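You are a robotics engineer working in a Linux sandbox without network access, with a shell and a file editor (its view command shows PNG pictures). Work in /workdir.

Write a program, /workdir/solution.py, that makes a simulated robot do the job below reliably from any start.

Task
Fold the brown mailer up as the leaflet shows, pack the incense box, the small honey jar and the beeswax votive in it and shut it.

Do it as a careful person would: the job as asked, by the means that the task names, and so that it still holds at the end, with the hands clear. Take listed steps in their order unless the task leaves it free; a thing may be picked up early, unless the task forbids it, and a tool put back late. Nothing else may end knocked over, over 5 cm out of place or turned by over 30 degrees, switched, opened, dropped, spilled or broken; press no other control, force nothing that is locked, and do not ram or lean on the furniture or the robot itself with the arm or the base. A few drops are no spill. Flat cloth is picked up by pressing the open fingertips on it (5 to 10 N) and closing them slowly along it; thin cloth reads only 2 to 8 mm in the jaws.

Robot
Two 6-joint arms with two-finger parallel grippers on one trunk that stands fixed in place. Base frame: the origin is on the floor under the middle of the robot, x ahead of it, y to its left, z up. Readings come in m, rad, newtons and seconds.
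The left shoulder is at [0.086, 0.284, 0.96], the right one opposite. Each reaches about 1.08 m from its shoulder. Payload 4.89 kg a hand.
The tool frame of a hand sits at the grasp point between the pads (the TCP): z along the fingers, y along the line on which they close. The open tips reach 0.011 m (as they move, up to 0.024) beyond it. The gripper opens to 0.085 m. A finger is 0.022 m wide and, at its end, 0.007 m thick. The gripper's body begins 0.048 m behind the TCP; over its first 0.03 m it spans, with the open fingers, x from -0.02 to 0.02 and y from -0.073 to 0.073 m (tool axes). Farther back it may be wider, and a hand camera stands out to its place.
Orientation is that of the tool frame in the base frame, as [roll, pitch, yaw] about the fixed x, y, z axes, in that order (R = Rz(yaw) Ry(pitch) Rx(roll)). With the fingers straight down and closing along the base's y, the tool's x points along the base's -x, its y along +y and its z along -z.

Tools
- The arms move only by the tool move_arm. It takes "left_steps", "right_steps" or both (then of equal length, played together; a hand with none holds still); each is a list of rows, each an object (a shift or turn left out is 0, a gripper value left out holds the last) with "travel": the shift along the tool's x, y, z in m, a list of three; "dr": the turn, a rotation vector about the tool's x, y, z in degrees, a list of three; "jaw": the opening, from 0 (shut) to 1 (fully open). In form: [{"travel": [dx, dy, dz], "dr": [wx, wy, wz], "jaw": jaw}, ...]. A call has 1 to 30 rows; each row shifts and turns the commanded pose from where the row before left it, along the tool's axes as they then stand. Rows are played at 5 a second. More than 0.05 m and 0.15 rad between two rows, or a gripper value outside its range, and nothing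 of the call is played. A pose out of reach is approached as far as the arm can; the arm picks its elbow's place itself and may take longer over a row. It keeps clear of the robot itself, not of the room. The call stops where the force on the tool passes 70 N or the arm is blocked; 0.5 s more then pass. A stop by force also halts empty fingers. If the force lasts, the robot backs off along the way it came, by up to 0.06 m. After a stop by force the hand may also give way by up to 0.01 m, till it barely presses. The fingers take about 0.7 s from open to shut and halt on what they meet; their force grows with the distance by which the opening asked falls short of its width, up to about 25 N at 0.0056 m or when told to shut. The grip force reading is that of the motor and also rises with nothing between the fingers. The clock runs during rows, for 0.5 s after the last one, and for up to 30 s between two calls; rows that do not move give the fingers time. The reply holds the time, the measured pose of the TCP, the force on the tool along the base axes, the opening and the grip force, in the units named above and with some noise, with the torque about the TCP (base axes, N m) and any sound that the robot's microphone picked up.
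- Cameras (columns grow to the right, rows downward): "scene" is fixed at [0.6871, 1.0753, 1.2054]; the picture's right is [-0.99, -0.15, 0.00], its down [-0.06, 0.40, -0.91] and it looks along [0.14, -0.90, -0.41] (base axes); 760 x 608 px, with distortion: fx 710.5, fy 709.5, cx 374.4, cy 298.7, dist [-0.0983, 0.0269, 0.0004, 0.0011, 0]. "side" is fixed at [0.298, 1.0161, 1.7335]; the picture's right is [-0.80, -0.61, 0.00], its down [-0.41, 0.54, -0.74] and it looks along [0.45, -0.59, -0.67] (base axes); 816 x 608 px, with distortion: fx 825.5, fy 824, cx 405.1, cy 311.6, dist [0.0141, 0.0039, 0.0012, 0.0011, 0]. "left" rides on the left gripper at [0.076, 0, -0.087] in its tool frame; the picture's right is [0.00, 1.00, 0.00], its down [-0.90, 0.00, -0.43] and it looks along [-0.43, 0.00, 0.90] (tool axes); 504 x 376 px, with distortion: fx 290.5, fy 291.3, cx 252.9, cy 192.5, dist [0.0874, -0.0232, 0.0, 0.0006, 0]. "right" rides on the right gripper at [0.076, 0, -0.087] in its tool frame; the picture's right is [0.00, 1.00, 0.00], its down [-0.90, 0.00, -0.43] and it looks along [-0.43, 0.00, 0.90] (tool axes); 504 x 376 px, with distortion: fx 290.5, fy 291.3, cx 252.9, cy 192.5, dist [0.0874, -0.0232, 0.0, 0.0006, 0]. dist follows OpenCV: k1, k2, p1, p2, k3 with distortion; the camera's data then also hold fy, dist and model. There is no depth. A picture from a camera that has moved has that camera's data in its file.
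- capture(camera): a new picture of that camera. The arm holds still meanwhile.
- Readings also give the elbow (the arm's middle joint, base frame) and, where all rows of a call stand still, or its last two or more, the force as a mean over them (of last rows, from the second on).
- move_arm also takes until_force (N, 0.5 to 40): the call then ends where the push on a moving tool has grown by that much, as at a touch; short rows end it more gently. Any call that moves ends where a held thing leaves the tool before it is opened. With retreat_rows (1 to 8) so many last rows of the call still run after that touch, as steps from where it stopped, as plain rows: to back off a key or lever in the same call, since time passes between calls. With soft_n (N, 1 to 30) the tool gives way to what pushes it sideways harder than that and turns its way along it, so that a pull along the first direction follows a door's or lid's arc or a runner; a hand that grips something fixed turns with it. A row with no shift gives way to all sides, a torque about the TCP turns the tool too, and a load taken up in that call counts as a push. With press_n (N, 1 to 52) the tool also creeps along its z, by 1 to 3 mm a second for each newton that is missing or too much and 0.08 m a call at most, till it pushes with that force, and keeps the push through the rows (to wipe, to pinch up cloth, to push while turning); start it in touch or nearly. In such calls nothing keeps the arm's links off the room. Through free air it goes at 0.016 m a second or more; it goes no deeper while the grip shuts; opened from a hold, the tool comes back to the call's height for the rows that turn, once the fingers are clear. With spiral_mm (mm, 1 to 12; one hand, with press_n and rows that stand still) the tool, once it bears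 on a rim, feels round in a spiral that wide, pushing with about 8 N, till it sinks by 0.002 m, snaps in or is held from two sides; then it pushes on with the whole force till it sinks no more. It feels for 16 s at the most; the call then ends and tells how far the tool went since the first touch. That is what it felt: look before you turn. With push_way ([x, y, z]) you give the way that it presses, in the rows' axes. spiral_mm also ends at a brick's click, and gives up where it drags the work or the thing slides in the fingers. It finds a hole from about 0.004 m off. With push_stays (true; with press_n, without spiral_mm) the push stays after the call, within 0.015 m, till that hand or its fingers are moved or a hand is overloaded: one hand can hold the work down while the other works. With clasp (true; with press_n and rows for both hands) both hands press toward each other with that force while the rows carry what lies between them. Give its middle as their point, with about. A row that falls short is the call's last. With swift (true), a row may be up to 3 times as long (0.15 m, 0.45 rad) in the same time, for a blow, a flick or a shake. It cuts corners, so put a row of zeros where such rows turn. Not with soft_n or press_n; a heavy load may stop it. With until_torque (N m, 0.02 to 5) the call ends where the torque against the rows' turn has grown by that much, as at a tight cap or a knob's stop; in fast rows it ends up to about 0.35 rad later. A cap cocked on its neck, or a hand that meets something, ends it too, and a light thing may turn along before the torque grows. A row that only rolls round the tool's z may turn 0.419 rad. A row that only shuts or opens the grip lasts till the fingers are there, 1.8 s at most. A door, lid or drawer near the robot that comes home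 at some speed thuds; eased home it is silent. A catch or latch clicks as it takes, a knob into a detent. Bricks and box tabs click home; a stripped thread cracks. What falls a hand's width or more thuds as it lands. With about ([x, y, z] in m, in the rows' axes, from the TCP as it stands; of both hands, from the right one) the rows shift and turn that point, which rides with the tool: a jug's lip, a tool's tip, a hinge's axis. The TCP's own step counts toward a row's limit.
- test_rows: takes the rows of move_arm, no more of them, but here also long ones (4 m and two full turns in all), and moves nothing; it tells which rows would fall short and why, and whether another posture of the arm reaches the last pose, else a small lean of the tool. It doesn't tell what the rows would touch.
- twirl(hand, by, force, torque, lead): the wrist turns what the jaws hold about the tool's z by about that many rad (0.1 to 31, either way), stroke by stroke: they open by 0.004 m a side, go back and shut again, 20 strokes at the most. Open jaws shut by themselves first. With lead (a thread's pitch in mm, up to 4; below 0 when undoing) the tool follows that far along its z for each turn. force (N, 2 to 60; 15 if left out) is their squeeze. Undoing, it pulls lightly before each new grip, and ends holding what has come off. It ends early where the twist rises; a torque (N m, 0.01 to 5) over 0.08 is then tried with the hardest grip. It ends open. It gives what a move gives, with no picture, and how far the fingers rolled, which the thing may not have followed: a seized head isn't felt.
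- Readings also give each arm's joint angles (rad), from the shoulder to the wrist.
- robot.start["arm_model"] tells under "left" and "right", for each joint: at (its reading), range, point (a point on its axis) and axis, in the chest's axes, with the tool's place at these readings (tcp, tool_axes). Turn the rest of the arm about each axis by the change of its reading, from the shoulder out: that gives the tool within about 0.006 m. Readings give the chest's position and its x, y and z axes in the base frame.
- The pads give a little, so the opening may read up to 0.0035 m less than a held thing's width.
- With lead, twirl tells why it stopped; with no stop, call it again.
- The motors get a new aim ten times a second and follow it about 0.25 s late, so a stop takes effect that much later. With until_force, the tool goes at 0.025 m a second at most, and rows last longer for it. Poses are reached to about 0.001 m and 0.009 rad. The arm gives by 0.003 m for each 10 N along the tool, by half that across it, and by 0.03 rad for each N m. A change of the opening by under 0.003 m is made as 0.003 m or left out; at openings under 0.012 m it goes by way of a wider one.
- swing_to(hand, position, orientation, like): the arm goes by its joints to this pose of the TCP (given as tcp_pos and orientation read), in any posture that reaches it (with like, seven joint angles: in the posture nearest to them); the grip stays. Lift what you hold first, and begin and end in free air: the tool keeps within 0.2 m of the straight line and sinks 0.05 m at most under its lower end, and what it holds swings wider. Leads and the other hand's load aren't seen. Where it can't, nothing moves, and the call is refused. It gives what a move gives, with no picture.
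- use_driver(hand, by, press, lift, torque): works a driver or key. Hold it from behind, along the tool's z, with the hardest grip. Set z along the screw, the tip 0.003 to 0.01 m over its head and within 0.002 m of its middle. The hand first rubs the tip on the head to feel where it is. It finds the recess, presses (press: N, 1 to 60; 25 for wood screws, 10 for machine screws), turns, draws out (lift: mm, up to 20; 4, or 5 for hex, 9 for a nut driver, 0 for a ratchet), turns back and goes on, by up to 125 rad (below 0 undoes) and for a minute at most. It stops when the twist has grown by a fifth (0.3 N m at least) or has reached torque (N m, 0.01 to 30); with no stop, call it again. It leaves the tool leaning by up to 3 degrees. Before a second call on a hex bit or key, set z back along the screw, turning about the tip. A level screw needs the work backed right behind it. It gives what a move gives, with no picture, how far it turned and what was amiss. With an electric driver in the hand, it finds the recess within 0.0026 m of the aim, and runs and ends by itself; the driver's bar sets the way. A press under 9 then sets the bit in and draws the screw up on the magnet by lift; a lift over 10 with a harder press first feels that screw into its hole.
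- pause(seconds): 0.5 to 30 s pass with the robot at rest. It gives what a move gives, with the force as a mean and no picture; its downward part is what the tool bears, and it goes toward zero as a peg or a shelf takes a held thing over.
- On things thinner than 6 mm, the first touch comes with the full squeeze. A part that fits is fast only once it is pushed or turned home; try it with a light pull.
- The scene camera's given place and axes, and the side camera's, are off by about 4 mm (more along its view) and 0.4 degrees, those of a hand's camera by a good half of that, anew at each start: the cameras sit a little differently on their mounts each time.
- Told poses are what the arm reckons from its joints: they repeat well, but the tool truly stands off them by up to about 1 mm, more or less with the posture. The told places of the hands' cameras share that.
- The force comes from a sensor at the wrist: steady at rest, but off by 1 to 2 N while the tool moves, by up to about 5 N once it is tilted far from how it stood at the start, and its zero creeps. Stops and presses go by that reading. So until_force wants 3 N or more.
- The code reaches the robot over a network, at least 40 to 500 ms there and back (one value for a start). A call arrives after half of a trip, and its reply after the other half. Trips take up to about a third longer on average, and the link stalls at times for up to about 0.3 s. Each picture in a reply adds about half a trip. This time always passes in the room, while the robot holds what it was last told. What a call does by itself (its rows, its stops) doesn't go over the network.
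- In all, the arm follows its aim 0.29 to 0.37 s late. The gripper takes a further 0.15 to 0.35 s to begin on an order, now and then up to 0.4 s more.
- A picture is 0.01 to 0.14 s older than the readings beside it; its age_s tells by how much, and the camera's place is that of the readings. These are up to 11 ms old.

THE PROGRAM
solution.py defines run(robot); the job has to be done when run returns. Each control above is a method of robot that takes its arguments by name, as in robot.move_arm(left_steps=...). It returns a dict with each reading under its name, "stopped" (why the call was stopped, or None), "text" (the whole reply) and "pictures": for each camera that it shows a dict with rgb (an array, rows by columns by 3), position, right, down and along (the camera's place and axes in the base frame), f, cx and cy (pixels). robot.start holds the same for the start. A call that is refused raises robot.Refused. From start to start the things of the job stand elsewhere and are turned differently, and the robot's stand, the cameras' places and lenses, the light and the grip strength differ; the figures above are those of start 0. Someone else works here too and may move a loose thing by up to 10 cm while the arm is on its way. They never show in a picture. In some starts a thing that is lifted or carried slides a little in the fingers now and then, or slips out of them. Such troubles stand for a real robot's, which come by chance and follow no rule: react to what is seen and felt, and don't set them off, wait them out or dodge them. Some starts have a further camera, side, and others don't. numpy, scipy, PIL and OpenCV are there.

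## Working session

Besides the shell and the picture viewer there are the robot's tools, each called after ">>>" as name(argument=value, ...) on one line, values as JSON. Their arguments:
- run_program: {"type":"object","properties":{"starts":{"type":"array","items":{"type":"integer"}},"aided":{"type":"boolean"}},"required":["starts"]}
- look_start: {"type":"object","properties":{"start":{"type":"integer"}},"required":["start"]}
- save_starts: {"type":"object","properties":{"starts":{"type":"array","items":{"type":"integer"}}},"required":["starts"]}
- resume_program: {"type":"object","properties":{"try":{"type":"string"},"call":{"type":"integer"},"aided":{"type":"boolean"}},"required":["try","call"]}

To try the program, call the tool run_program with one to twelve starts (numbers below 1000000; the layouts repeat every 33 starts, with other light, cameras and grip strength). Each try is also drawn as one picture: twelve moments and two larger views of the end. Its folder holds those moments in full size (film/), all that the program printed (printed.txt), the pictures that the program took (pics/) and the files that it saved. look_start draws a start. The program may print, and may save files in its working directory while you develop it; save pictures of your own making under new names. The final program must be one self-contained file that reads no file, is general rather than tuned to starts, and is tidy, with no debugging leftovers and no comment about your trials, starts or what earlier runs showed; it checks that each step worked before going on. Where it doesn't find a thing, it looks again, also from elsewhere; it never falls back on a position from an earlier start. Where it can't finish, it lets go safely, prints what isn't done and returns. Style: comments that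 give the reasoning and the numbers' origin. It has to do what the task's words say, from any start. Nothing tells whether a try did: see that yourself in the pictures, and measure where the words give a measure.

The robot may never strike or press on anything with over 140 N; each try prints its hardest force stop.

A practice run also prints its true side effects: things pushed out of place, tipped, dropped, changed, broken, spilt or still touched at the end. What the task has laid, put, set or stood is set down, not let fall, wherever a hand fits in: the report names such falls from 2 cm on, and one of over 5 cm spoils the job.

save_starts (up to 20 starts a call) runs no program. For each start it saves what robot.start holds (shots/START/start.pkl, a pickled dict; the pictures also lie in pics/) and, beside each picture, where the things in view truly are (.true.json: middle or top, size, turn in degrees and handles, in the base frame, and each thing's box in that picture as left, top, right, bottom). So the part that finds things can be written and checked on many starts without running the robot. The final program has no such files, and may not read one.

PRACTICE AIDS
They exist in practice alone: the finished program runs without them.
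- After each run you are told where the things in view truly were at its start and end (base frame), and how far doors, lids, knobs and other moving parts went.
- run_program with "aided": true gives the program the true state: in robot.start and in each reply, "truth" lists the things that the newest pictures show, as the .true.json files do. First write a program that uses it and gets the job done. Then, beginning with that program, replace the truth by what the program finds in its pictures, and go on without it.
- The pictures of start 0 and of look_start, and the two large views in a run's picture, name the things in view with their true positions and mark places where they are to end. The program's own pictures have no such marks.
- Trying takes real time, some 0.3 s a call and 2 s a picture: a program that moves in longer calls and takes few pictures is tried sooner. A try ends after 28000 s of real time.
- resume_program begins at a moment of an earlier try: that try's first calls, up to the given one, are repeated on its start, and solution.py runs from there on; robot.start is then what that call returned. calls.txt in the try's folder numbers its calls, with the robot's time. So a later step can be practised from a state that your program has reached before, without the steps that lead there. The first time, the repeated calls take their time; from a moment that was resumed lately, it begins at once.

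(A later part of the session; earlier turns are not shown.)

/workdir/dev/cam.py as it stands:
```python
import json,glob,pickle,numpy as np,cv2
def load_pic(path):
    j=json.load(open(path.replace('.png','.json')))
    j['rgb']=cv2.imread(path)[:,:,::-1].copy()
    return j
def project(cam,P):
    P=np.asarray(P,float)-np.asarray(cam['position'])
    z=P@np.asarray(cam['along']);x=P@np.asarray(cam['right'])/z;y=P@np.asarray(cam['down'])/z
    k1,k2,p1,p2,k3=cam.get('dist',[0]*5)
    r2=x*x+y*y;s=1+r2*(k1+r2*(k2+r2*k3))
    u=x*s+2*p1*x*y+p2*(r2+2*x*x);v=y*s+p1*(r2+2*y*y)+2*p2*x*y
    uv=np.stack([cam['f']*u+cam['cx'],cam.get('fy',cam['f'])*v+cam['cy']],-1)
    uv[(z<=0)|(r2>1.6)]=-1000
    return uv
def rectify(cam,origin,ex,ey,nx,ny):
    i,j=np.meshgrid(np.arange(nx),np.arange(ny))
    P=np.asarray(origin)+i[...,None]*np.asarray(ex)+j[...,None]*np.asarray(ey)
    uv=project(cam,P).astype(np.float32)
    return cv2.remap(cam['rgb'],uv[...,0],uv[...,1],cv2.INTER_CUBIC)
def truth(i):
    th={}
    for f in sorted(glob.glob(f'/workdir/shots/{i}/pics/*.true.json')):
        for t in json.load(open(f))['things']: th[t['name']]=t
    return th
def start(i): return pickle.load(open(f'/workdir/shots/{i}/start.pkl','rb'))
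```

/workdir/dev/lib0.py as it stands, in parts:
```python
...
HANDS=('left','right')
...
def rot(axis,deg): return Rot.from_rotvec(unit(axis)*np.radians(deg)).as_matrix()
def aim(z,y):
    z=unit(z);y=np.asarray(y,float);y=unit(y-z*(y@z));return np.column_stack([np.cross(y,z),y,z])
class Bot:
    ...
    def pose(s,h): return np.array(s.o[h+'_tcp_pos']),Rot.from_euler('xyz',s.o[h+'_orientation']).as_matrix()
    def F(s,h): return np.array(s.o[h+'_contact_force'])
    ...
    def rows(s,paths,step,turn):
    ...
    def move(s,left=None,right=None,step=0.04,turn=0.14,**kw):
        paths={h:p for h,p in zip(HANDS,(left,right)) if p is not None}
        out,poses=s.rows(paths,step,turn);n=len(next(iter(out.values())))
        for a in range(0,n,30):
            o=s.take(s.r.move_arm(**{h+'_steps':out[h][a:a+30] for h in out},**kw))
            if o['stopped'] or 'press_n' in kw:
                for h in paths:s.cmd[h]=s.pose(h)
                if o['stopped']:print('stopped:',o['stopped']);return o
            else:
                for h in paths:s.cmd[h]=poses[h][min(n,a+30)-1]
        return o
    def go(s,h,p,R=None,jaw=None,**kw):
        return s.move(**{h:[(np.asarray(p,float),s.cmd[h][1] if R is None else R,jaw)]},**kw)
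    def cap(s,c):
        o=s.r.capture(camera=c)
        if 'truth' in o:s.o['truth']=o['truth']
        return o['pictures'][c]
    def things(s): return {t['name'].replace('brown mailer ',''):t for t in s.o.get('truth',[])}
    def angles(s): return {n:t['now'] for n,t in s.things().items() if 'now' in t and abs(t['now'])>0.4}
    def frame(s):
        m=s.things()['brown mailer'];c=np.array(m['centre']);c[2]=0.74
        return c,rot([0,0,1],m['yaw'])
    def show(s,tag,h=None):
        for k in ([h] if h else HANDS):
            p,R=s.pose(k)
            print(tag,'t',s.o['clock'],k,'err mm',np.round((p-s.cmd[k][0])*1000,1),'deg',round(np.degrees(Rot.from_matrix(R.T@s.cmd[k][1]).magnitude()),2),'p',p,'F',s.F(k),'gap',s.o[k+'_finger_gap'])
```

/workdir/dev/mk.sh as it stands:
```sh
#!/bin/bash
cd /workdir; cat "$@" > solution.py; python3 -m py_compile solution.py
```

View /workdir/tmp/a.png

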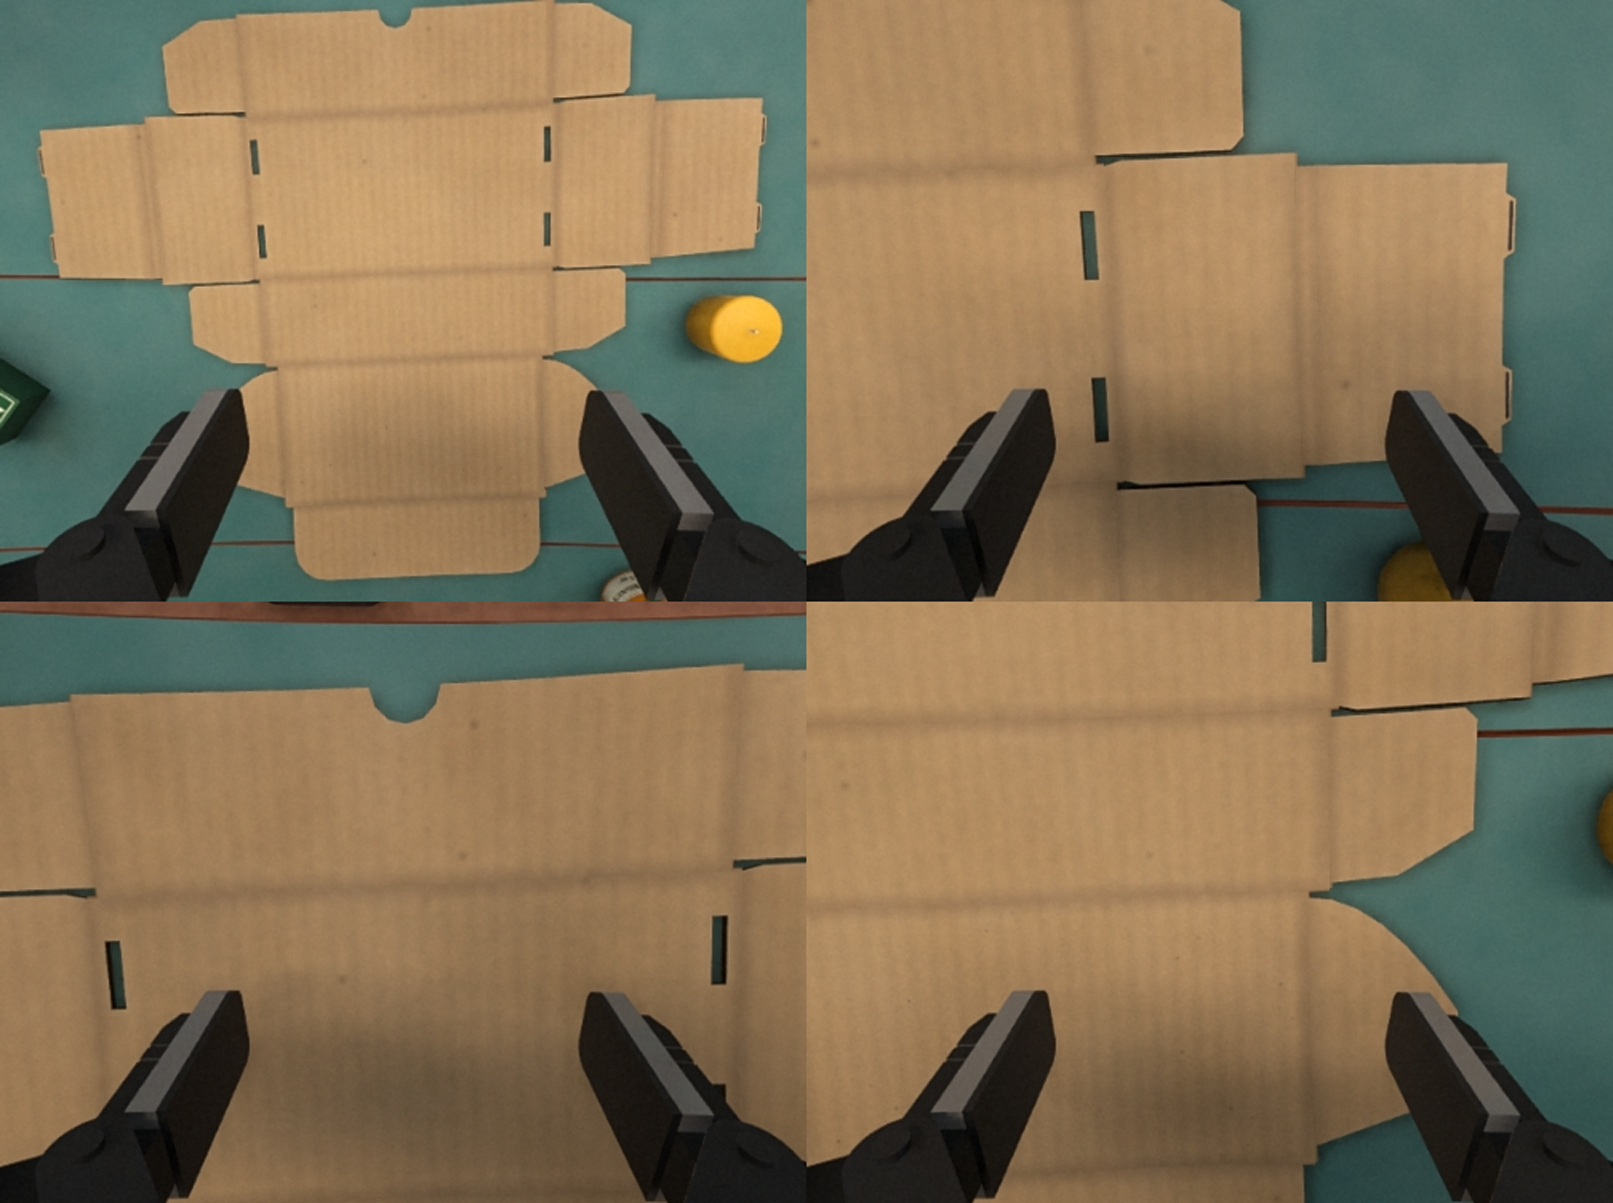

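```bash
cd /workdir && cat > tmp/t2.py <<'EOF'
import sys;sys.path.insert(0,'dev')
from cam import *
fs=sorted(glob.glob('runs/004_start29/pics/*left.png'))[1:]
a=np.radians(-87.2);ex=np.array([np.cos(a),np.sin(a),0]);ey=np.array([-np.sin(a),np.cos(a),0]);c=np.array([0.728,0.150,0.743])
s=3
ims=[]
for f,(x0,x1,y0,y1) in zip(fs,[(-250,250,-130,290),(-250,-50,-120,120),(-130,130,-130,30),(-170,30,20,240)]):
    cam=load_pic(f)
    s=3 if not ims else 5
    im=rectify(cam,c+ex*x0/1000+ey*y1/1000,ex/1000/s,-ey/1000/s,(x1-x0)*s,(y1-y0)*s)[:,:,::-1].copy()
    for x in range(x0,x1,10):
        for y in range(y0,y1,10):
            cv2.circle(im,((x-x0)*s,(y1-y)*s),1,(0,0,255) if x%50 and y%50 else (255,0,0),-1)
    for x in range(-250,250,50): cv2.putText(im,str(x),((x-x0)*s,15),0,0.5,(255,255,255))
    for y in range(-250,300,50): cv2.putText(im,str(y),(0,(y1-y)*s),0,0.5,(255,255,255))
    ims.append(im)
cv2.imwrite('tmp/a.png',ims[0])
cv2.imwrite('tmp/b.png',np.hstack([ims[1],np.pad(ims[3],((0,100),(0,0),(0,0)))]))
EOF
python3 tmp/t2.py
```

```text
(no output)
```

View /workdir/tmp/a.png

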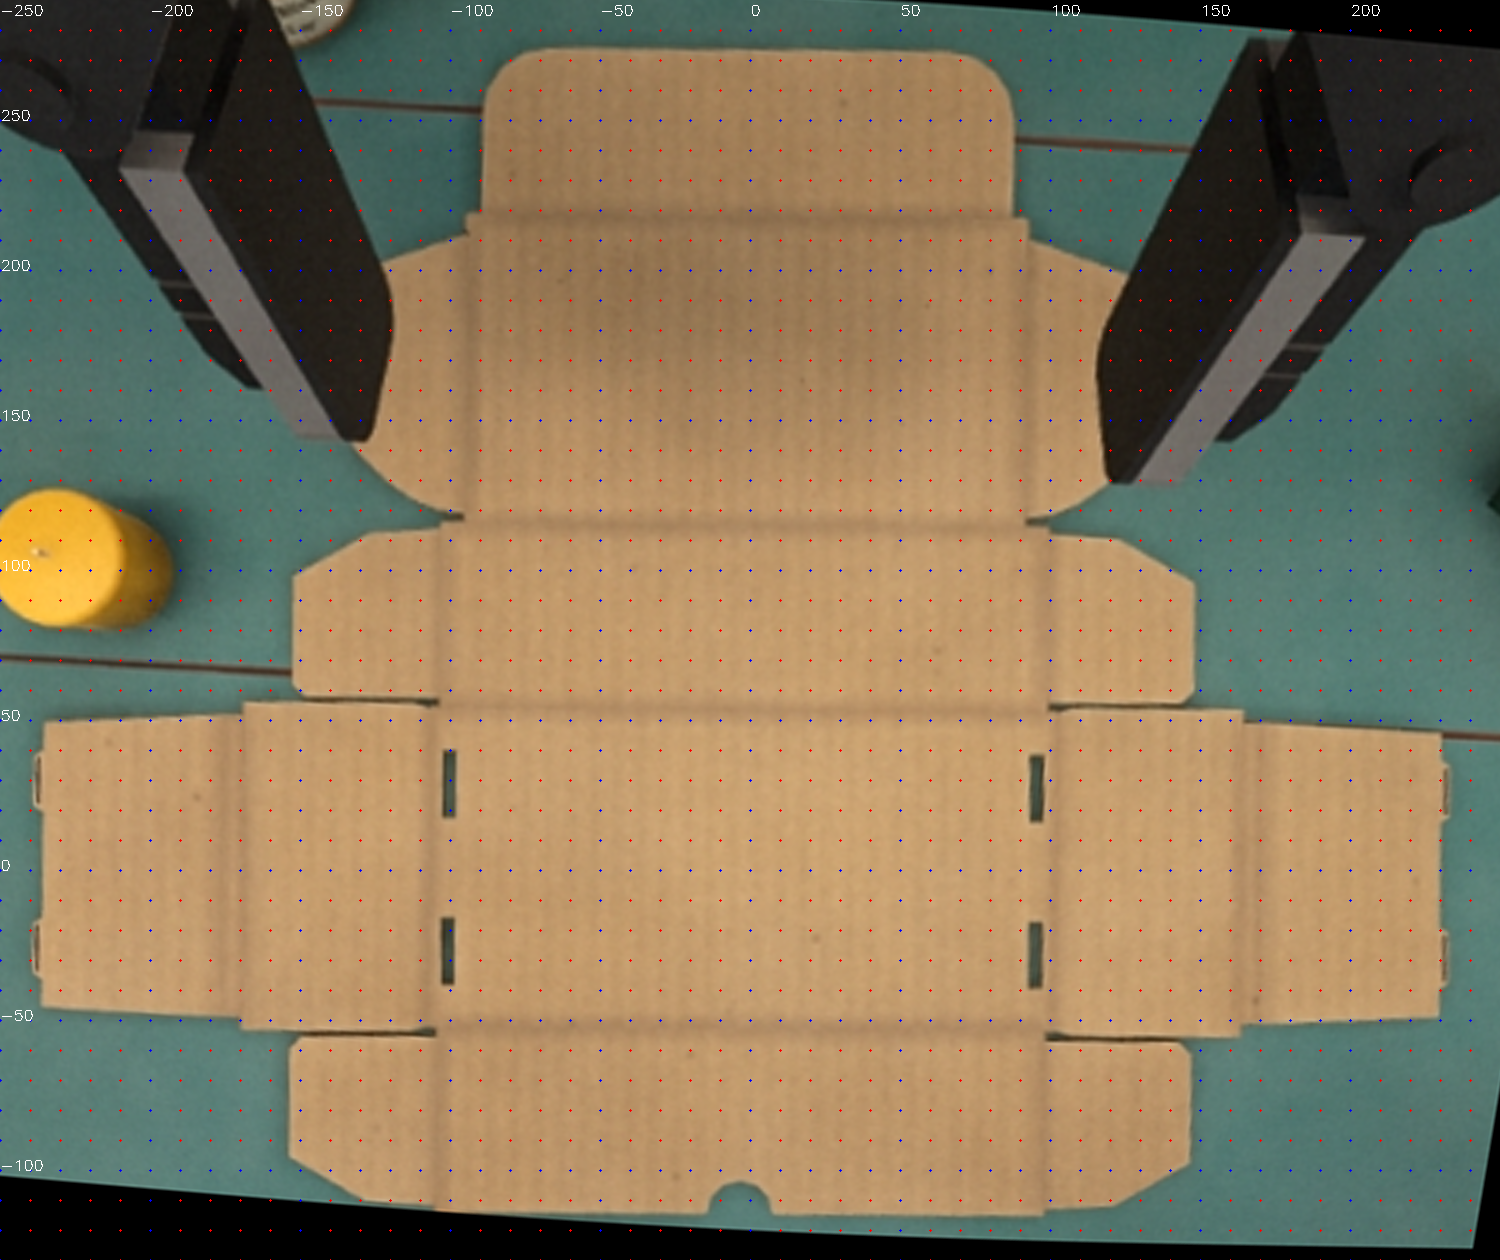

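View /workdir/tmp/b.png

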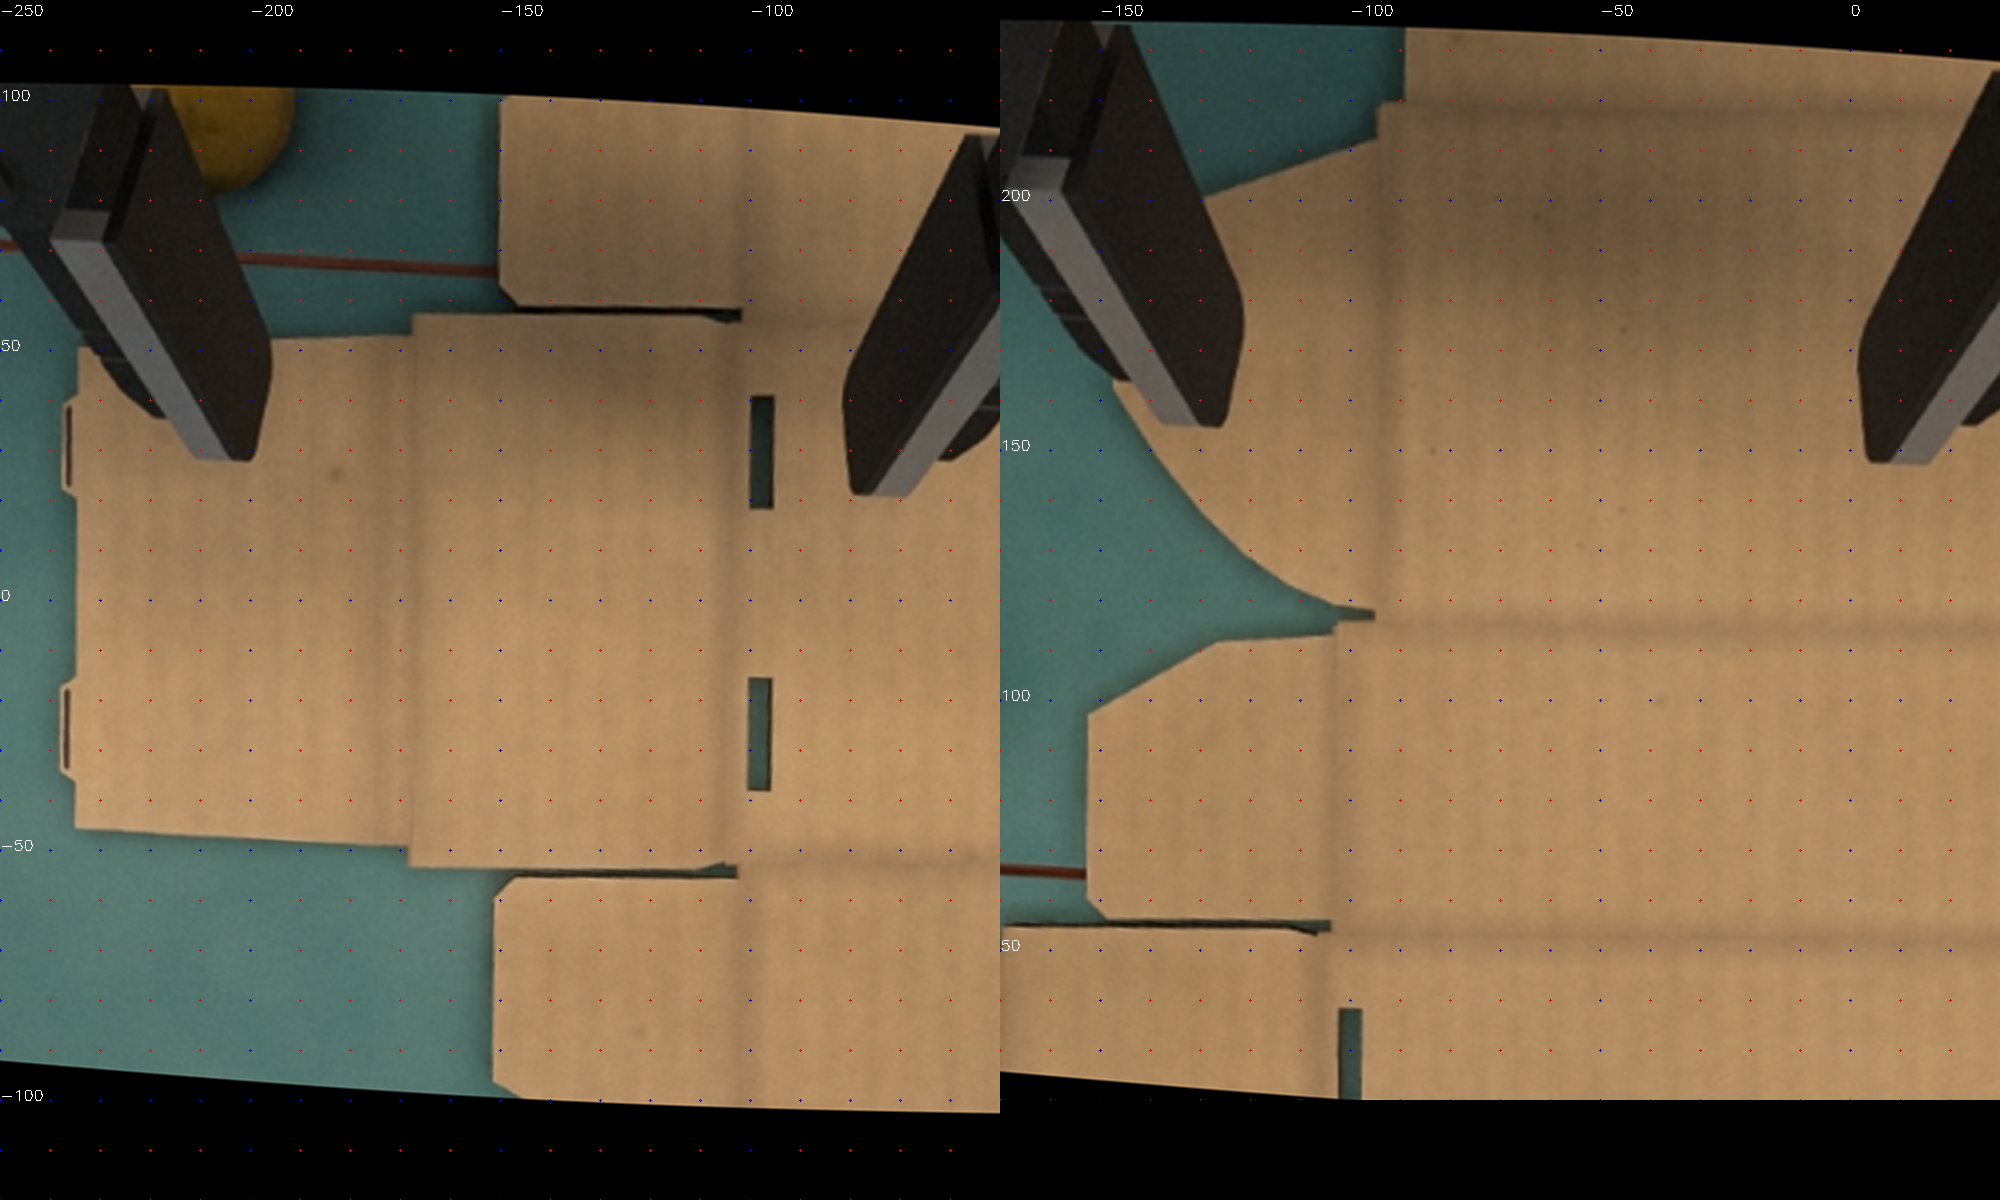

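```bash
cd /workdir && cat > dev/kin0.py <<'EOF'
UPPER,FORE,OFFSET,WRIST,TOOL=0.425,0.392,0.134,0.100,0.242
Z=np.array([0.,0.,1.])
QLO=np.array([-2.96,-1.65,0.035,-1.15,-2.96,-3.05]);QHI=np.array([2.96,1.95,2.86,4.76,2.96,3.05])
def fk(h,q):
    m=np.diag([1,1 if h=='left' else -1,1.]);hd=-q[0]
    r=np.array([np.cos(hd),np.sin(hd),0]);a=np.array([-r[1],r[0],0]);B=np.array([0.06,0.42,0.96])
    d=lambda t:r*np.sin(t)+Z*np.cos(t)
    e=B+UPPER*d(q[1]);w=e+FORE*d(q[1]+q[2]);phi=q[1]+q[2]-q[3];u=d(phi+np.pi/2)
    w1=w-a*OFFSET;w2=w1+u*WRIST
    z=-a*np.cos(q[4])-d(phi)*np.sin(q[4]);n=np.cross(z,u)
    x=-u*np.cos(q[5])+n*np.sin(q[5])
    x,z=m@x,m@z
    return m@w2+z*TOOL,np.column_stack([x,np.cross(z,x),z]),np.array([B,e,w,w1,w2])@m
def ik(h,p,R,flip=1):
    m=np.diag([1,1 if h=='left' else -1,1.]);x,z=m@R[:,0],m@R[:,2]
    w2=m@p-z*TOOL-[0.06,0.42,0.96];rho=np.hypot(w2[0],w2[1])
    if rho<OFFSET+0.02:return None
    hd=np.arctan2(w2[1],w2[0])+np.arcsin(OFFSET/rho)
    r=np.array([np.cos(hd),np.sin(hd),0]);a=np.array([-r[1],r[0],0])
    q5=flip*np.arccos(np.clip(-z@a,-1,1))
    phi=np.arctan2(-flip*(z@r),-flip*z[2]);u=r*np.cos(phi)-Z*np.sin(phi)
    w=w2-u*WRIST;s,t=w@r,w[2];c=(s*s+t*t-UPPER**2-FORE**2)/(2*UPPER*FORE)
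    if abs(c)>1:return None
    q3=np.arccos(c);q2=np.arctan2(s,t)-np.arctan2(FORE*np.sin(q3),UPPER+FORE*c)
    q4=(q2+q3-phi+1.335)%(2*np.pi)-1.335
    return np.array([-hd,q2,q3,q4,q5,np.arctan2(x@np.cross(z,u),-x@u)])
EOF
cat > tmp/t3.py <<'EOF'
import sys;sys.path.insert(0,'dev')
from cam import *
exec(open('dev/lib0.py').read());exec(open('dev/kin0.py').read())
T=[]
for i in (0,1,27):
    d=start(i)
    for h in HANDS:T.append((h,d[h+'_tcp_pos'],d[h+'_orientation'],d[h+'_joint angles']))
T+=[('left',[0.9272, 0.2002, 0.9341],[-3.141, -1.447, 0.0],[0.134, 0.836, 0.0, 1.215, 0.356, -1.703, 0.017]),('left',[0.6524, 0.4059, 0.7648],[-3.14, 0.096, 3.138],[-0.213, 0.569, 0.0, 1.962, 2.625, 1.548, -0.215])]
for h,p,o,q in T:
    q=np.delete(q,2);R=Rot.from_euler('xyz',o).as_matrix();p2,R2,_=fk(h,q)
    print(h,(p2-p)*1000,np.degrees(Rot.from_matrix(R.T@R2).magnitude()),ik(h,np.array(p),R,np.sign(q[4]))-q)
EOF
python3 tmp/t3.py
```

```text
left [-0.3411 -0.3193 -0.0188] 0.09400977437086243 [-0.0004  0.0008 -0.0007  0.0001  0.0004  0.0012]
right [ 0.1204 -0.1588  0.5872] 0.037110405398191236 [0.0005 0.0004 0.0009 0.0009 0.0003 0.0001]
left [-0.4798 -0.3995 -0.6444] 0.12978982177851606 [-0.0004 -0.0004 -0.0008  0.001   0.0004  0.0002]
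right [-0.2417  0.2579 -0.559 ] 0.053305370113512746 [-0.0005 -0.0006 -0.0004 -0.0002  0.0002 -0.0001]
left [-0.6319  0.0388 -0.0099] 0.055989536674996856 [-0.0007  0.001  -0.0013 -0.0001 -0.0007 -0.0013]
right [-0.011   0.2611 -0.2632] 0.13775069357694908 [-0.0014 -0.0011  0.0008  0.0012 -0.0018 -0.0008]
left [-0.1538 -0.108   0.799 ] 0.0913080451391594 [ 0.0003  0.0014 -0.0009 -0.0002 -0.0017 -0.0003]
left [ 0.0829 -0.4994  0.5853] 0.06063938993809644 [-0.0006  0.0012 -0.0001  0.0005  0.0006 -0.0013]
```

```bash
cd /workdir && python3 - <<'EOF'
s=open('dev/lib0.py').read()
s=s.replace("""        out,poses=s.rows(paths,step,turn);n=len(next(iter(out.values())))
""","""        out,poses=s.rows(paths,step,turn);n=len(next(iter(out.values())))
        for h in poses:
            for p,R in poses[h]:
                q=ik(h,p,R,np.sign(s.o[h+'_joint angles'][5]))
                if q is None or (q<QLO).any() or (q>QHI).any(): raise RuntimeError(f'unreachable {h} {p} {R[:,2]} {q}')
""")
s=s.replace("""            if o['stopped'] or 'press_n' in kw:""","""            extra=[l for l in o['text'].split('\\n') if not l.startswith(('clock','left_','right_','chest','left joints','right joints','stops so','stopped'))]
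            if extra:print('  text:',extra)
            for h in paths:
                e=np.linalg.norm(s.pose(h)[0]-poses[h][min(n,a+30)-1][0])
                if e>0.012 and not o['stopped'] and 'press_n' not in kw: raise RuntimeError(f'off by {e} {h}')
            if o['stopped'] or 'press_n' in kw:""")
s=s.replace("print('stopped:',o['stopped'])","print('stopped:',o['stopped'][:90])")
s+='''
def tipreach(jaw):
    g=jaw*0.085
    return 0.0235-0.0125*(g/0.085)**2
def lowest(R,jaw):
    """offset from the TCP to the lowest fingertip corner"""
    w=jaw*0.0425+0.007
    C=np.array([[sx*0.011,sy*w,tipreach(jaw)] for sx in(-1,1) for sy in(-1,1)])@R.T
    m=C[:,2]<C[:,2].min()+0.0005
    return C[m].mean(0)
'''
open('dev/lib0.py','w').write(s)
EOF
cat > dev/e2.py <<'EOF'
def run(robot):
    b=Bot(robot);c,M=b.frame()
    W=lambda x,y,z:c+M@np.array([x,y,z])/1000
    X,Y=M[:,0],M[:,1]
    # holder
    RH=rot(Y,30)@aim(-Z,-X)
    ph=W(60,30,3)-lowest(RH,0)
    RF=aim(-Z,-X)
    tip=lambda x,y,z,R=RF:W(x,y,z)-R@np.array([0.0,0,0.0235])
    b.move(left=[(tip(-50,-135,80),RF,0)],right=[(ph+Z*0.06,RH,0)])
    b.move(left=[(tip(-50,-135,10),RF,0)],right=[(ph+Z*0.008,RH,0)])
    b.go('right',ph-Z*0.01,step=0.002,until_force=4);b.show('touch','right');print(ph)
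    b.move(right=[b.cmd['right']]*4,press_n=15,push_way=list(RH.T@-Z),push_stays=True);b.show('press','right')
    b.go('left',tip(-50,-135,-5),step=0.001,until_force=3);b.show('touch','left')
    z0=(b.pose('left')[0][2]-0.74-0.0235)*1000;print('z0',z0)
    b.go('left',tip(-50,-135,z0+1.0));b.show('up','left')
    b.go('left',tip(-50,-115,z0+1.0),step=0.001,until_force=3);b.show('edge','left')
    y0=(M.T@(b.pose('left')[0]-c))[1]*1000+11;print('edge y',y0)
    b.cap('scene')
    L=-52.6-y0-1.0
    def at(a,L=L): 
        a=np.radians(a);return (tip(-50,-52.6-L*np.cos(a)-11-1.5*np.sin(a),z0+1+L*np.sin(a)-5*np.sin(a)),RF)
    for a in (0,5,10,20,30,45):
        b.move(left=[at(a)]*3,step=0.005);b.show(f'a{a}','left');print(b.angles(),b.things()['brown mailer']['centre'],b.F('right'))
    b.cap('scene')
    for y in (-80,-65,-54):
        b.move(left=[(tip(-50,y-11,38),RF)]*3,step=0.005);b.show(f'y{y}','left');print(b.angles())
    b.go('left',tip(-50,-125,38),step=0.01);print('released',b.angles())
    robot.pause(seconds=10);b.move(left=[b.cmd['left']]);print('later',b.angles())
    b.cap('scene')
    b.go('left',tip(-50,-125,25),step=0.01)
    for y in (-45,-35,-25,-12):
        b.move(left=[(tip(-50,y-11,25),RF)]*3,step=0.005);b.show(f'y{y}','left');print(b.angles())
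        b.go('left',tip(-50,-115,25),step=0.01);print('released',b.angles())
    b.cap('scene')
    robot.pause(seconds=20);b.move(left=[b.cmd['left']]);print('later',b.angles())
EOF
dev/mk.sh dev/lib0.py dev/kin0.py dev/e2.py
```

```text
(no output)
```

>>> run_program(starts=[29], aided=true)

```text
start 29: the program ran to its end; ended at 99 s after 34 calls; force stops 0; side effects: gift is still touched; picture: runs/005_start29/film.png
truly, at the start (base frame, m): brown mailer middle [0.728, 0.15, 0.741], turned -87.0 degrees; incense box middle [0.858, -0.131, 0.753], turned -126.0 degrees; brown mailer inside top [0.732, 0.15, 0.743], turned -87.0 degrees; small honey jar middle [1.014, 0.314, 0.759], turned -75.0 degrees; beeswax votive middle [0.815, 0.362, 0.756], turned 113.0 degrees; brown mailer left front ear middle [0.641, 0.269, 0.741], turned to -0.0 degrees (shut 90.0, open 0.0); brown mailer left inner wall middle [0.719, 0.351, 0.741], turned to 0.0 degrees (shut 90.0, open 0.0); brown mailer left wall top middle [0.72, 0.318, 0.741], turned to 0.0 degrees (shut 90.0, open 0.0); brown mailer left outer wall middle [0.722, 0.284, 0.741], turned to -0.0 degrees (shut 90.0, open 0.0); brown mailer front wall middle [0.645, 0.146, 0.741], turned to -0.0 degrees (shut 90.0, open 0.0); brown mailer right inner wall middle [0.737, -0.051, 0.741], turned to 0.0 degrees (shut 90.0, open 0.0); brown mailer left back ear middle [0.804, 0.276, 0.741], turned to 0.0 degrees (shut 90.0, open 0.0); brown mailer right front ear middle [0.652, 0.023, 0.741], turned to -0.0 degrees (shut 90.0, open 0.0); brown mailer right wall top middle [0.736, -0.018, 0.741], turned to 0.0 degrees (shut 90.0, open 0.0); brown mailer right outer wall middle [0.734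, 0.016, 0.741], turned to -0.0 degrees (shut 90.0, open 0.0); brown mailer back wall middle [0.811, 0.154, 0.741], turned to -0.0 degrees (shut 90.0, open 0.0)
truly, at the end (base frame, m): brown mailer middle [0.73, 0.15, 0.741], turned -88.0 degrees; incense box middle [0.858, -0.131, 0.753], turned -126.0 degrees; brown mailer inside top [0.734, 0.15, 0.743], turned -88.0 degrees; small honey jar middle [1.014, 0.314, 0.759], turned -75.0 degrees; beeswax votive middle [0.815, 0.362, 0.756], turned 113.0 degrees; brown mailer front wall middle [0.647, 0.147, 0.742], turned to 0.6 degrees (shut 90.0, open 0.0); brown mailer right outer wall middle [0.735, 0.016, 0.742], turned to 0.0 degrees (shut 90.0, open 0.0); brown mailer right back ear middle [0.816, 0.031, 0.742], turned to 0.0 degrees (shut 90.0, open 0.0); brown mailer back wall middle [0.813, 0.154, 0.741], turned to 0.0 degrees (shut 90.0, open 0.0); brown mailer left front ear middle [0.643, 0.27, 0.742], turned to 0.0 degrees (shut 90.0, open 0.0); brown mailer right wall top middle [0.736, -0.017, 0.742], turned to -0.0 degrees (shut 90.0, open 0.0); brown mailer right front ear middle [0.653, 0.024, 0.742], turned to 0.0 degrees (shut 90.0, open 0.0); brown mailer right inner wall middle [0.737, -0.051, 0.742], turned to -0.0 degrees (shut 90.0, open 0.0); brown mailer right lid wing middle [0.898, 0.042, 0.742], turned to 0.0 degrees (shut 90.0, open 0.0); brown mailer lid middle [0.894, 0.157, 0.741], turned to -0.0 degrees (shut 90.0, open 0.0); brown mailer left outer wall middle [0.724, 0.284, 0.742], turned to -0.0 degrees (shut 90.0, open 0.0)
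truly, parts that move: brown mailer left front ear turns from 90 (shut) to 0 (open) degrees: -0 at the start, -0 to -0 on the way, 0 at the end; brown mailer left inner wall turns from 90 (shut) to 0 (open) degrees: 0 at the start, 0 to 0 on the way, 0 at the end; brown mailer left wall top turns from 90 (shut) to 0 (open) degrees: 0 at the start, 0 to 0 on the way, 0 at the end; brown mailer left outer wall turns from 90 (shut) to 0 (open) degrees: -0 at the start, -0 to -0 on the way, -0 at the end; brown mailer front wall turns from 90 (shut) to 0 (open) degrees: -0 at the start, -0 to 0.7 on the way, 0.6 at the end; brown mailer right inner wall turns from 90 (shut) to 0 (open) degrees: 0 at the start, 0 to 0 on the way, -0 at the end; brown mailer left back ear turns from 90 (shut) to 0 (open) degrees: 0 at the start, 0 to 0 on the way, 0 at the end; brown mailer right front ear turns from 90 (shut) to 0 (open) degrees: -0 at the start, -0 to -0 on the way, 0 at the end
w 12 (left hand): the force on the tool changed by as much as was asked; the 
touch t 11.3 left err mm [0. 0. 0.] deg 0.0 p [0.5894 0.1934 0.764 ] F [-0.4 -0.2 -0.2] gap 0.0
z0 0.5000000000000213
up t 12.4 left err mm [ 0.4 -0.3 -0.7] deg 0.0 p [0.591  0.1926 0.7643] F [-0.5 -0.4 -0.5] gap 0.0
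stopped: stopped in row 14 (left hand): the force on the tool changed by as much as was asked; the 
edge t 16.2 left err mm [0. 0. 0.] deg 0.0 p [0.6027 0.1935 0.7656] F [-0.2  0.1 -0.3] gap 0.0
edge y -111.85166660818
a0 t 18.3 left err mm [-0.6 -0.7 -0.9] deg 0.21 p [0.6031 0.1929 0.7641] F [-1.8 -0.3 -0.4] gap 0.0
{} [0.729, 0.15, 0.741] [ 0.3 -2.4 15.5]
a5 t 19.8 left err mm [-0.6  0.2 -1.1] deg 0.21 p [0.6032 0.1938 0.7685] F [-0.6 -0.7 -0.5] gap 0.0
{'front wall': 0.7} [0.729, 0.15, 0.741] [ 0.6 -2.2 15.5]
a10 t 21.3 left err mm [-0.3 -0.4 -1.2] deg 0.21 p [0.604  0.1932 0.773 ] F [-0.2 -0.4 -0.5] gap 0.0
{'front wall': 0.7} [0.729, 0.15, 0.741] [ 0.5 -2.  15.1]
a20 t 23.0 left err mm [-0.2  0.2 -1.1] deg 0.21 p [0.6065 0.1939 0.7821] F [-0.5 -0.2 -0.1] gap 0.0
{'front wall': 0.7} [0.729, 0.15, 0.741] [ 0.2 -2.  15.3]
a30 t 24.8 left err mm [-0.2  0.1 -0.6] deg 0.21 p [0.6105 0.194  0.791 ] F [-0.9 -0.1  0. ] gap 0.0
{'front wall': 0.7} [0.729, 0.15, 0.741] [ 0.6 -2.1 15.5]
a45 t 26.7 left err mm [-0.4 -0.5 -0.8] deg 0.21 p [0.6193 0.1939 0.8019] F [-0.5 -0.3 -0.8] gap 0.0
{'front wall': 0.7} [0.729, 0.15, 0.741] [ 0.8 -1.9 15.5]
y-80 t 29.1 left err mm [-0.5 -0.5 -0.6] deg 0.21 p [0.634  0.1947 0.8009] F [-0.9 -0.3 -0.1] gap 0.0
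{'front wall': 0.6}
y-65 t 31.1 left err mm [-0.4  0.3 -0.9] deg 0.21 p [0.6491 0.1963 0.8006] F [-0.7 -0.7 -0.1] gap 0.0
{'front wall': 0.6}
y-54 t 33.0 left err mm [ 0.  -0.2 -0.3] deg 0.21 p [0.6605 0.1963 0.8012] F [-0.3 -0.1 -0.8] gap 0.0
{'front wall': 0.6}
released {'front wall': 0.6}
later {'front wall': 0.6}
y-45 t 53.0 left err mm [-0.5 -0.4 -0.6] deg 0.21 p [0.669  0.1966 0.7879] F [-0.5 -0.4 -0.4] gap 0.0
{'front wall': 0.6}
released {'front wall': 0.6}
y-35 t 59.3 left err mm [-0.4 -0.2 -0.3] deg 0.03 p [0.679  0.1973 0.7882] F [-0.4 -0.7 -0.4] gap 0.0
{'front wall': 0.6}
released {'front wall': 0.6}
y-25 t 66.2 left err mm [-1.5 -0.5 -0.6] deg 0.03 p [0.6879 0.1975 0.7879] F [-0.6  0.  -0.1] gap 0.0
{'front wall': 0.6}
released {'front wall': 0.6}
y-12 t 73.8 left err mm [-2.7 -0.1 -1. ] deg 0.03 p [0.6997 0.1986 0.7875] F [-0.6 -0.1 -0.1] gap 0.0
{'front wall': 0.6}
released {'front wall': 0.6}
later {'front wall': 0.6}
```

```bash
cd /workdir; cat $(ls -d runs/* | tail -1)/printed.txt
```

```text
stopped: stopped in row 8 (right hand): the force on the tool changed by as much as was asked; the 
touch t 6.4 right err mm [0. 0. 0.] deg 0.0 p [0.7619 0.0863 0.765 ] F [ 1.2 -0.9  2. ] gap 0.0
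[0.7614 0.086  0.7669]
press t 8.1 right err mm [0. 0. 0.] deg 0.0 p [0.762  0.0862 0.7638] F [-2.4 -2.5 14.2] gap 0.0
stopped: stopped in row 12 (left hand): the force on the tool changed by as much as was asked; the 
touch t 11.3 left err mm [0. 0. 0.] deg 0.0 p [0.5894 0.1934 0.764 ] F [-0.4 -0.2 -0.2] gap 0.0
z0 0.5000000000000213
up t 12.4 left err mm [ 0.4 -0.3 -0.7] deg 0.0 p [0.591  0.1926 0.7643] F [-0.5 -0.4 -0.5] gap 0.0
stopped: stopped in row 14 (left hand): the force on the tool changed by as much as was asked; the 
edge t 16.2 left err mm [0. 0. 0.] deg 0.0 p [0.6027 0.1935 0.7656] F [-0.2  0.1 -0.3] gap 0.0
edge y -111.85166660818
a0 t 18.3 left err mm [-0.6 -0.7 -0.9] deg 0.21 p [0.6031 0.1929 0.7641] F [-1.8 -0.3 -0.4] gap 0.0
{} [0.729, 0.15, 0.741] [ 0.3 -2.4 15.5]
a5 t 19.8 left err mm [-0.6  0.2 -1.1] deg 0.21 p [0.6032 0.1938 0.7685] F [-0.6 -0.7 -0.5] gap 0.0
{'front wall': 0.7} [0.729, 0.15, 0.741] [ 0.6 -2.2 15.5]
a10 t 21.3 left err mm [-0.3 -0.4 -1.2] deg 0.21 p [0.604  0.1932 0.773 ] F [-0.2 -0.4 -0.5] gap 0.0
{'front wall': 0.7} [0.729, 0.15, 0.741] [ 0.5 -2.  15.1]
a20 t 23.0 left err mm [-0.2  0.2 -1.1] deg 0.21 p [0.6065 0.1939 0.7821] F [-0.5 -0.2 -0.1] gap 0.0
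{'front wall': 0.7} [0.729, 0.15, 0.741] [ 0.2 -2.  15.3]
a30 t 24.8 left err mm [-0.2  0.1 -0.6] deg 0.21 p [0.6105 0.194  0.791 ] F [-0.9 -0.1  0. ] gap 0.0
{'front wall': 0.7} [0.729, 0.15, 0.741] [ 0.6 -2.1 15.5]
a45 t 26.7 left err mm [-0.4 -0.5 -0.8] deg 0.21 p [0.6193 0.1939 0.8019] F [-0.5 -0.3 -0.8] gap 0.0
{'front wall': 0.7} [0.729, 0.15, 0.741] [ 0.8 -1.9 15.5]
y-80 t 29.1 left err mm [-0.5 -0.5 -0.6] deg 0.21 p [0.634  0.1947 0.8009] F [-0.9 -0.3 -0.1] gap 0.0
{'front wall': 0.6}
y-65 t 31.1 left err mm [-0.4  0.3 -0.9] deg 0.21 p [0.6491 0.1963 0.8006] F [-0.7 -0.7 -0.1] gap 0.0
{'front wall': 0.6}
y-54 t 33.0 left err mm [ 0.  -0.2 -0.3] deg 0.21 p [0.6605 0.1963 0.8012] F [-0.3 -0.1 -0.8] gap 0.0
{'front wall': 0.6}
released {'front wall': 0.6}
later {'front wall': 0.6}
y-45 t 53.0 left err mm [-0.5 -0.4 -0.6] deg 0.21 p [0.669  0.1966 0.7879] F [-0.5 -0.4 -0.4] gap 0.0
{'front wall': 0.6}
released {'front wall': 0.6}
y-35 t 59.3 left err mm [-0.4 -0.2 -0.3] deg 0.03 p [0.679  0.1973 0.7882] F [-0.4 -0.7 -0.4] gap 0.0
{'front wall': 0.6}
released {'front wall': 0.6}
y-25 t 66.2 left err mm [-1.5 -0.5 -0.6] deg 0.03 p [0.6879 0.1975 0.7879] F [-0.6  0.  -0.1] gap 0.0
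{'front wall': 0.6}
released {'front wall': 0.6}
y-12 t 73.8 left err mm [-2.7 -0.1 -1. ] deg 0.03 p [0.6997 0.1986 0.7875] F [-0.6 -0.1 -0.1] gap 0.0
{'front wall': 0.6}
released {'front wall': 0.6}
later {'front wall': 0.6}
```

```bash
cd /workdir && cat > dev/e2.py <<'EOF'
def run(robot):
    b=Bot(robot);c,M=b.frame()
    var={0.728:0,0.787:1,0.769:2}[round(c[0],3)]
    W=lambda x,y,z:c+M@np.array([x,y,z])/1000
    X,Y=M[:,0],M[:,1]
    RH=rot(Y,35)@aim(-Z,-X)
    ph=W(60,40,3)-lowest(RH,0)
    if var==0: RF=aim(-Z,Y);jaw=0;off=np.array([0,0.007,0.0235])
    if var==1: RF=rot(X,8)@aim(-Z,Y);jaw=0.3;off=np.array([0,-0.0425*0.3,tipreach(0.3)])
    if var==2: RF=rot(X,-5)@aim(-Z,Y);jaw=0;off=np.array([0,0.007,0.0235])
    RF=rot(Z,180)@RF if False else RF
    tip=lambda x,y,z,R=RF:W(x,y,z)-R@off
    b.move(left=[(tip(-50,-122,60),RF,jaw)],right=[(ph+Z*0.05,RH,0)])
    b.move(left=[(tip(-50,-122,6),RF,jaw)],right=[(ph+Z*0.003,RH,0)])
    b.move(right=[b.cmd['right']]*4,press_n=15,push_way=list(RH.T@-Z),push_stays=True);b.show('press','right')
    b.go('left',tip(-50,-122,-5),step=0.002,until_force=3);b.show('touch','left')
    z0=(b.pose('left')[0]+RF@off-c)[2]*1000;print('z0',z0)
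    for dy in (0,1,2,3):
        b.move(left=[(tip(-50,-113.6+dy,z0+0.7),RF)]*2,step=0.004);b.show(f'dy{dy}','left')
    L=61-3
    def at(a,L=L): 
        a=np.radians(a);return (tip(-50,-52.6-L*np.cos(a)-1.5*np.sin(a),z0+0.7+L*np.sin(a)-5*np.sin(a)),RF)
    for a in (5,15,30,45):
        b.move(left=[at(a)]*2,step=0.005);b.show(f'a{a}','left');print(b.angles(),b.things()['brown mailer']['centre'],b.F('right'))
    b.cap('scene')
    if b.angles().get('front wall',0)<10:return
    if var==1:return
    b.go('left',tip(-50,-125,38),step=0.01);print('released',b.angles())
    b.go('left',tip(-50,-125,25),step=0.01)
    for y in (-70,-54,-45,-35,-25,-12):
        b.move(left=[(tip(-50,y,25),RF)]*3,step=0.01);b.show(f'y{y}','left');print(b.angles())
        b.go('left',tip(-50,-110,25),step=0.02);print('released',b.angles())
    b.cap('scene')
    robot.pause(seconds=10);b.move(left=[b.cmd['left']]);print('later',b.angles())
EOF
dev/mk.sh dev/lib0.py dev/kin0.py dev/e2.py
```

```text
(no output)
```

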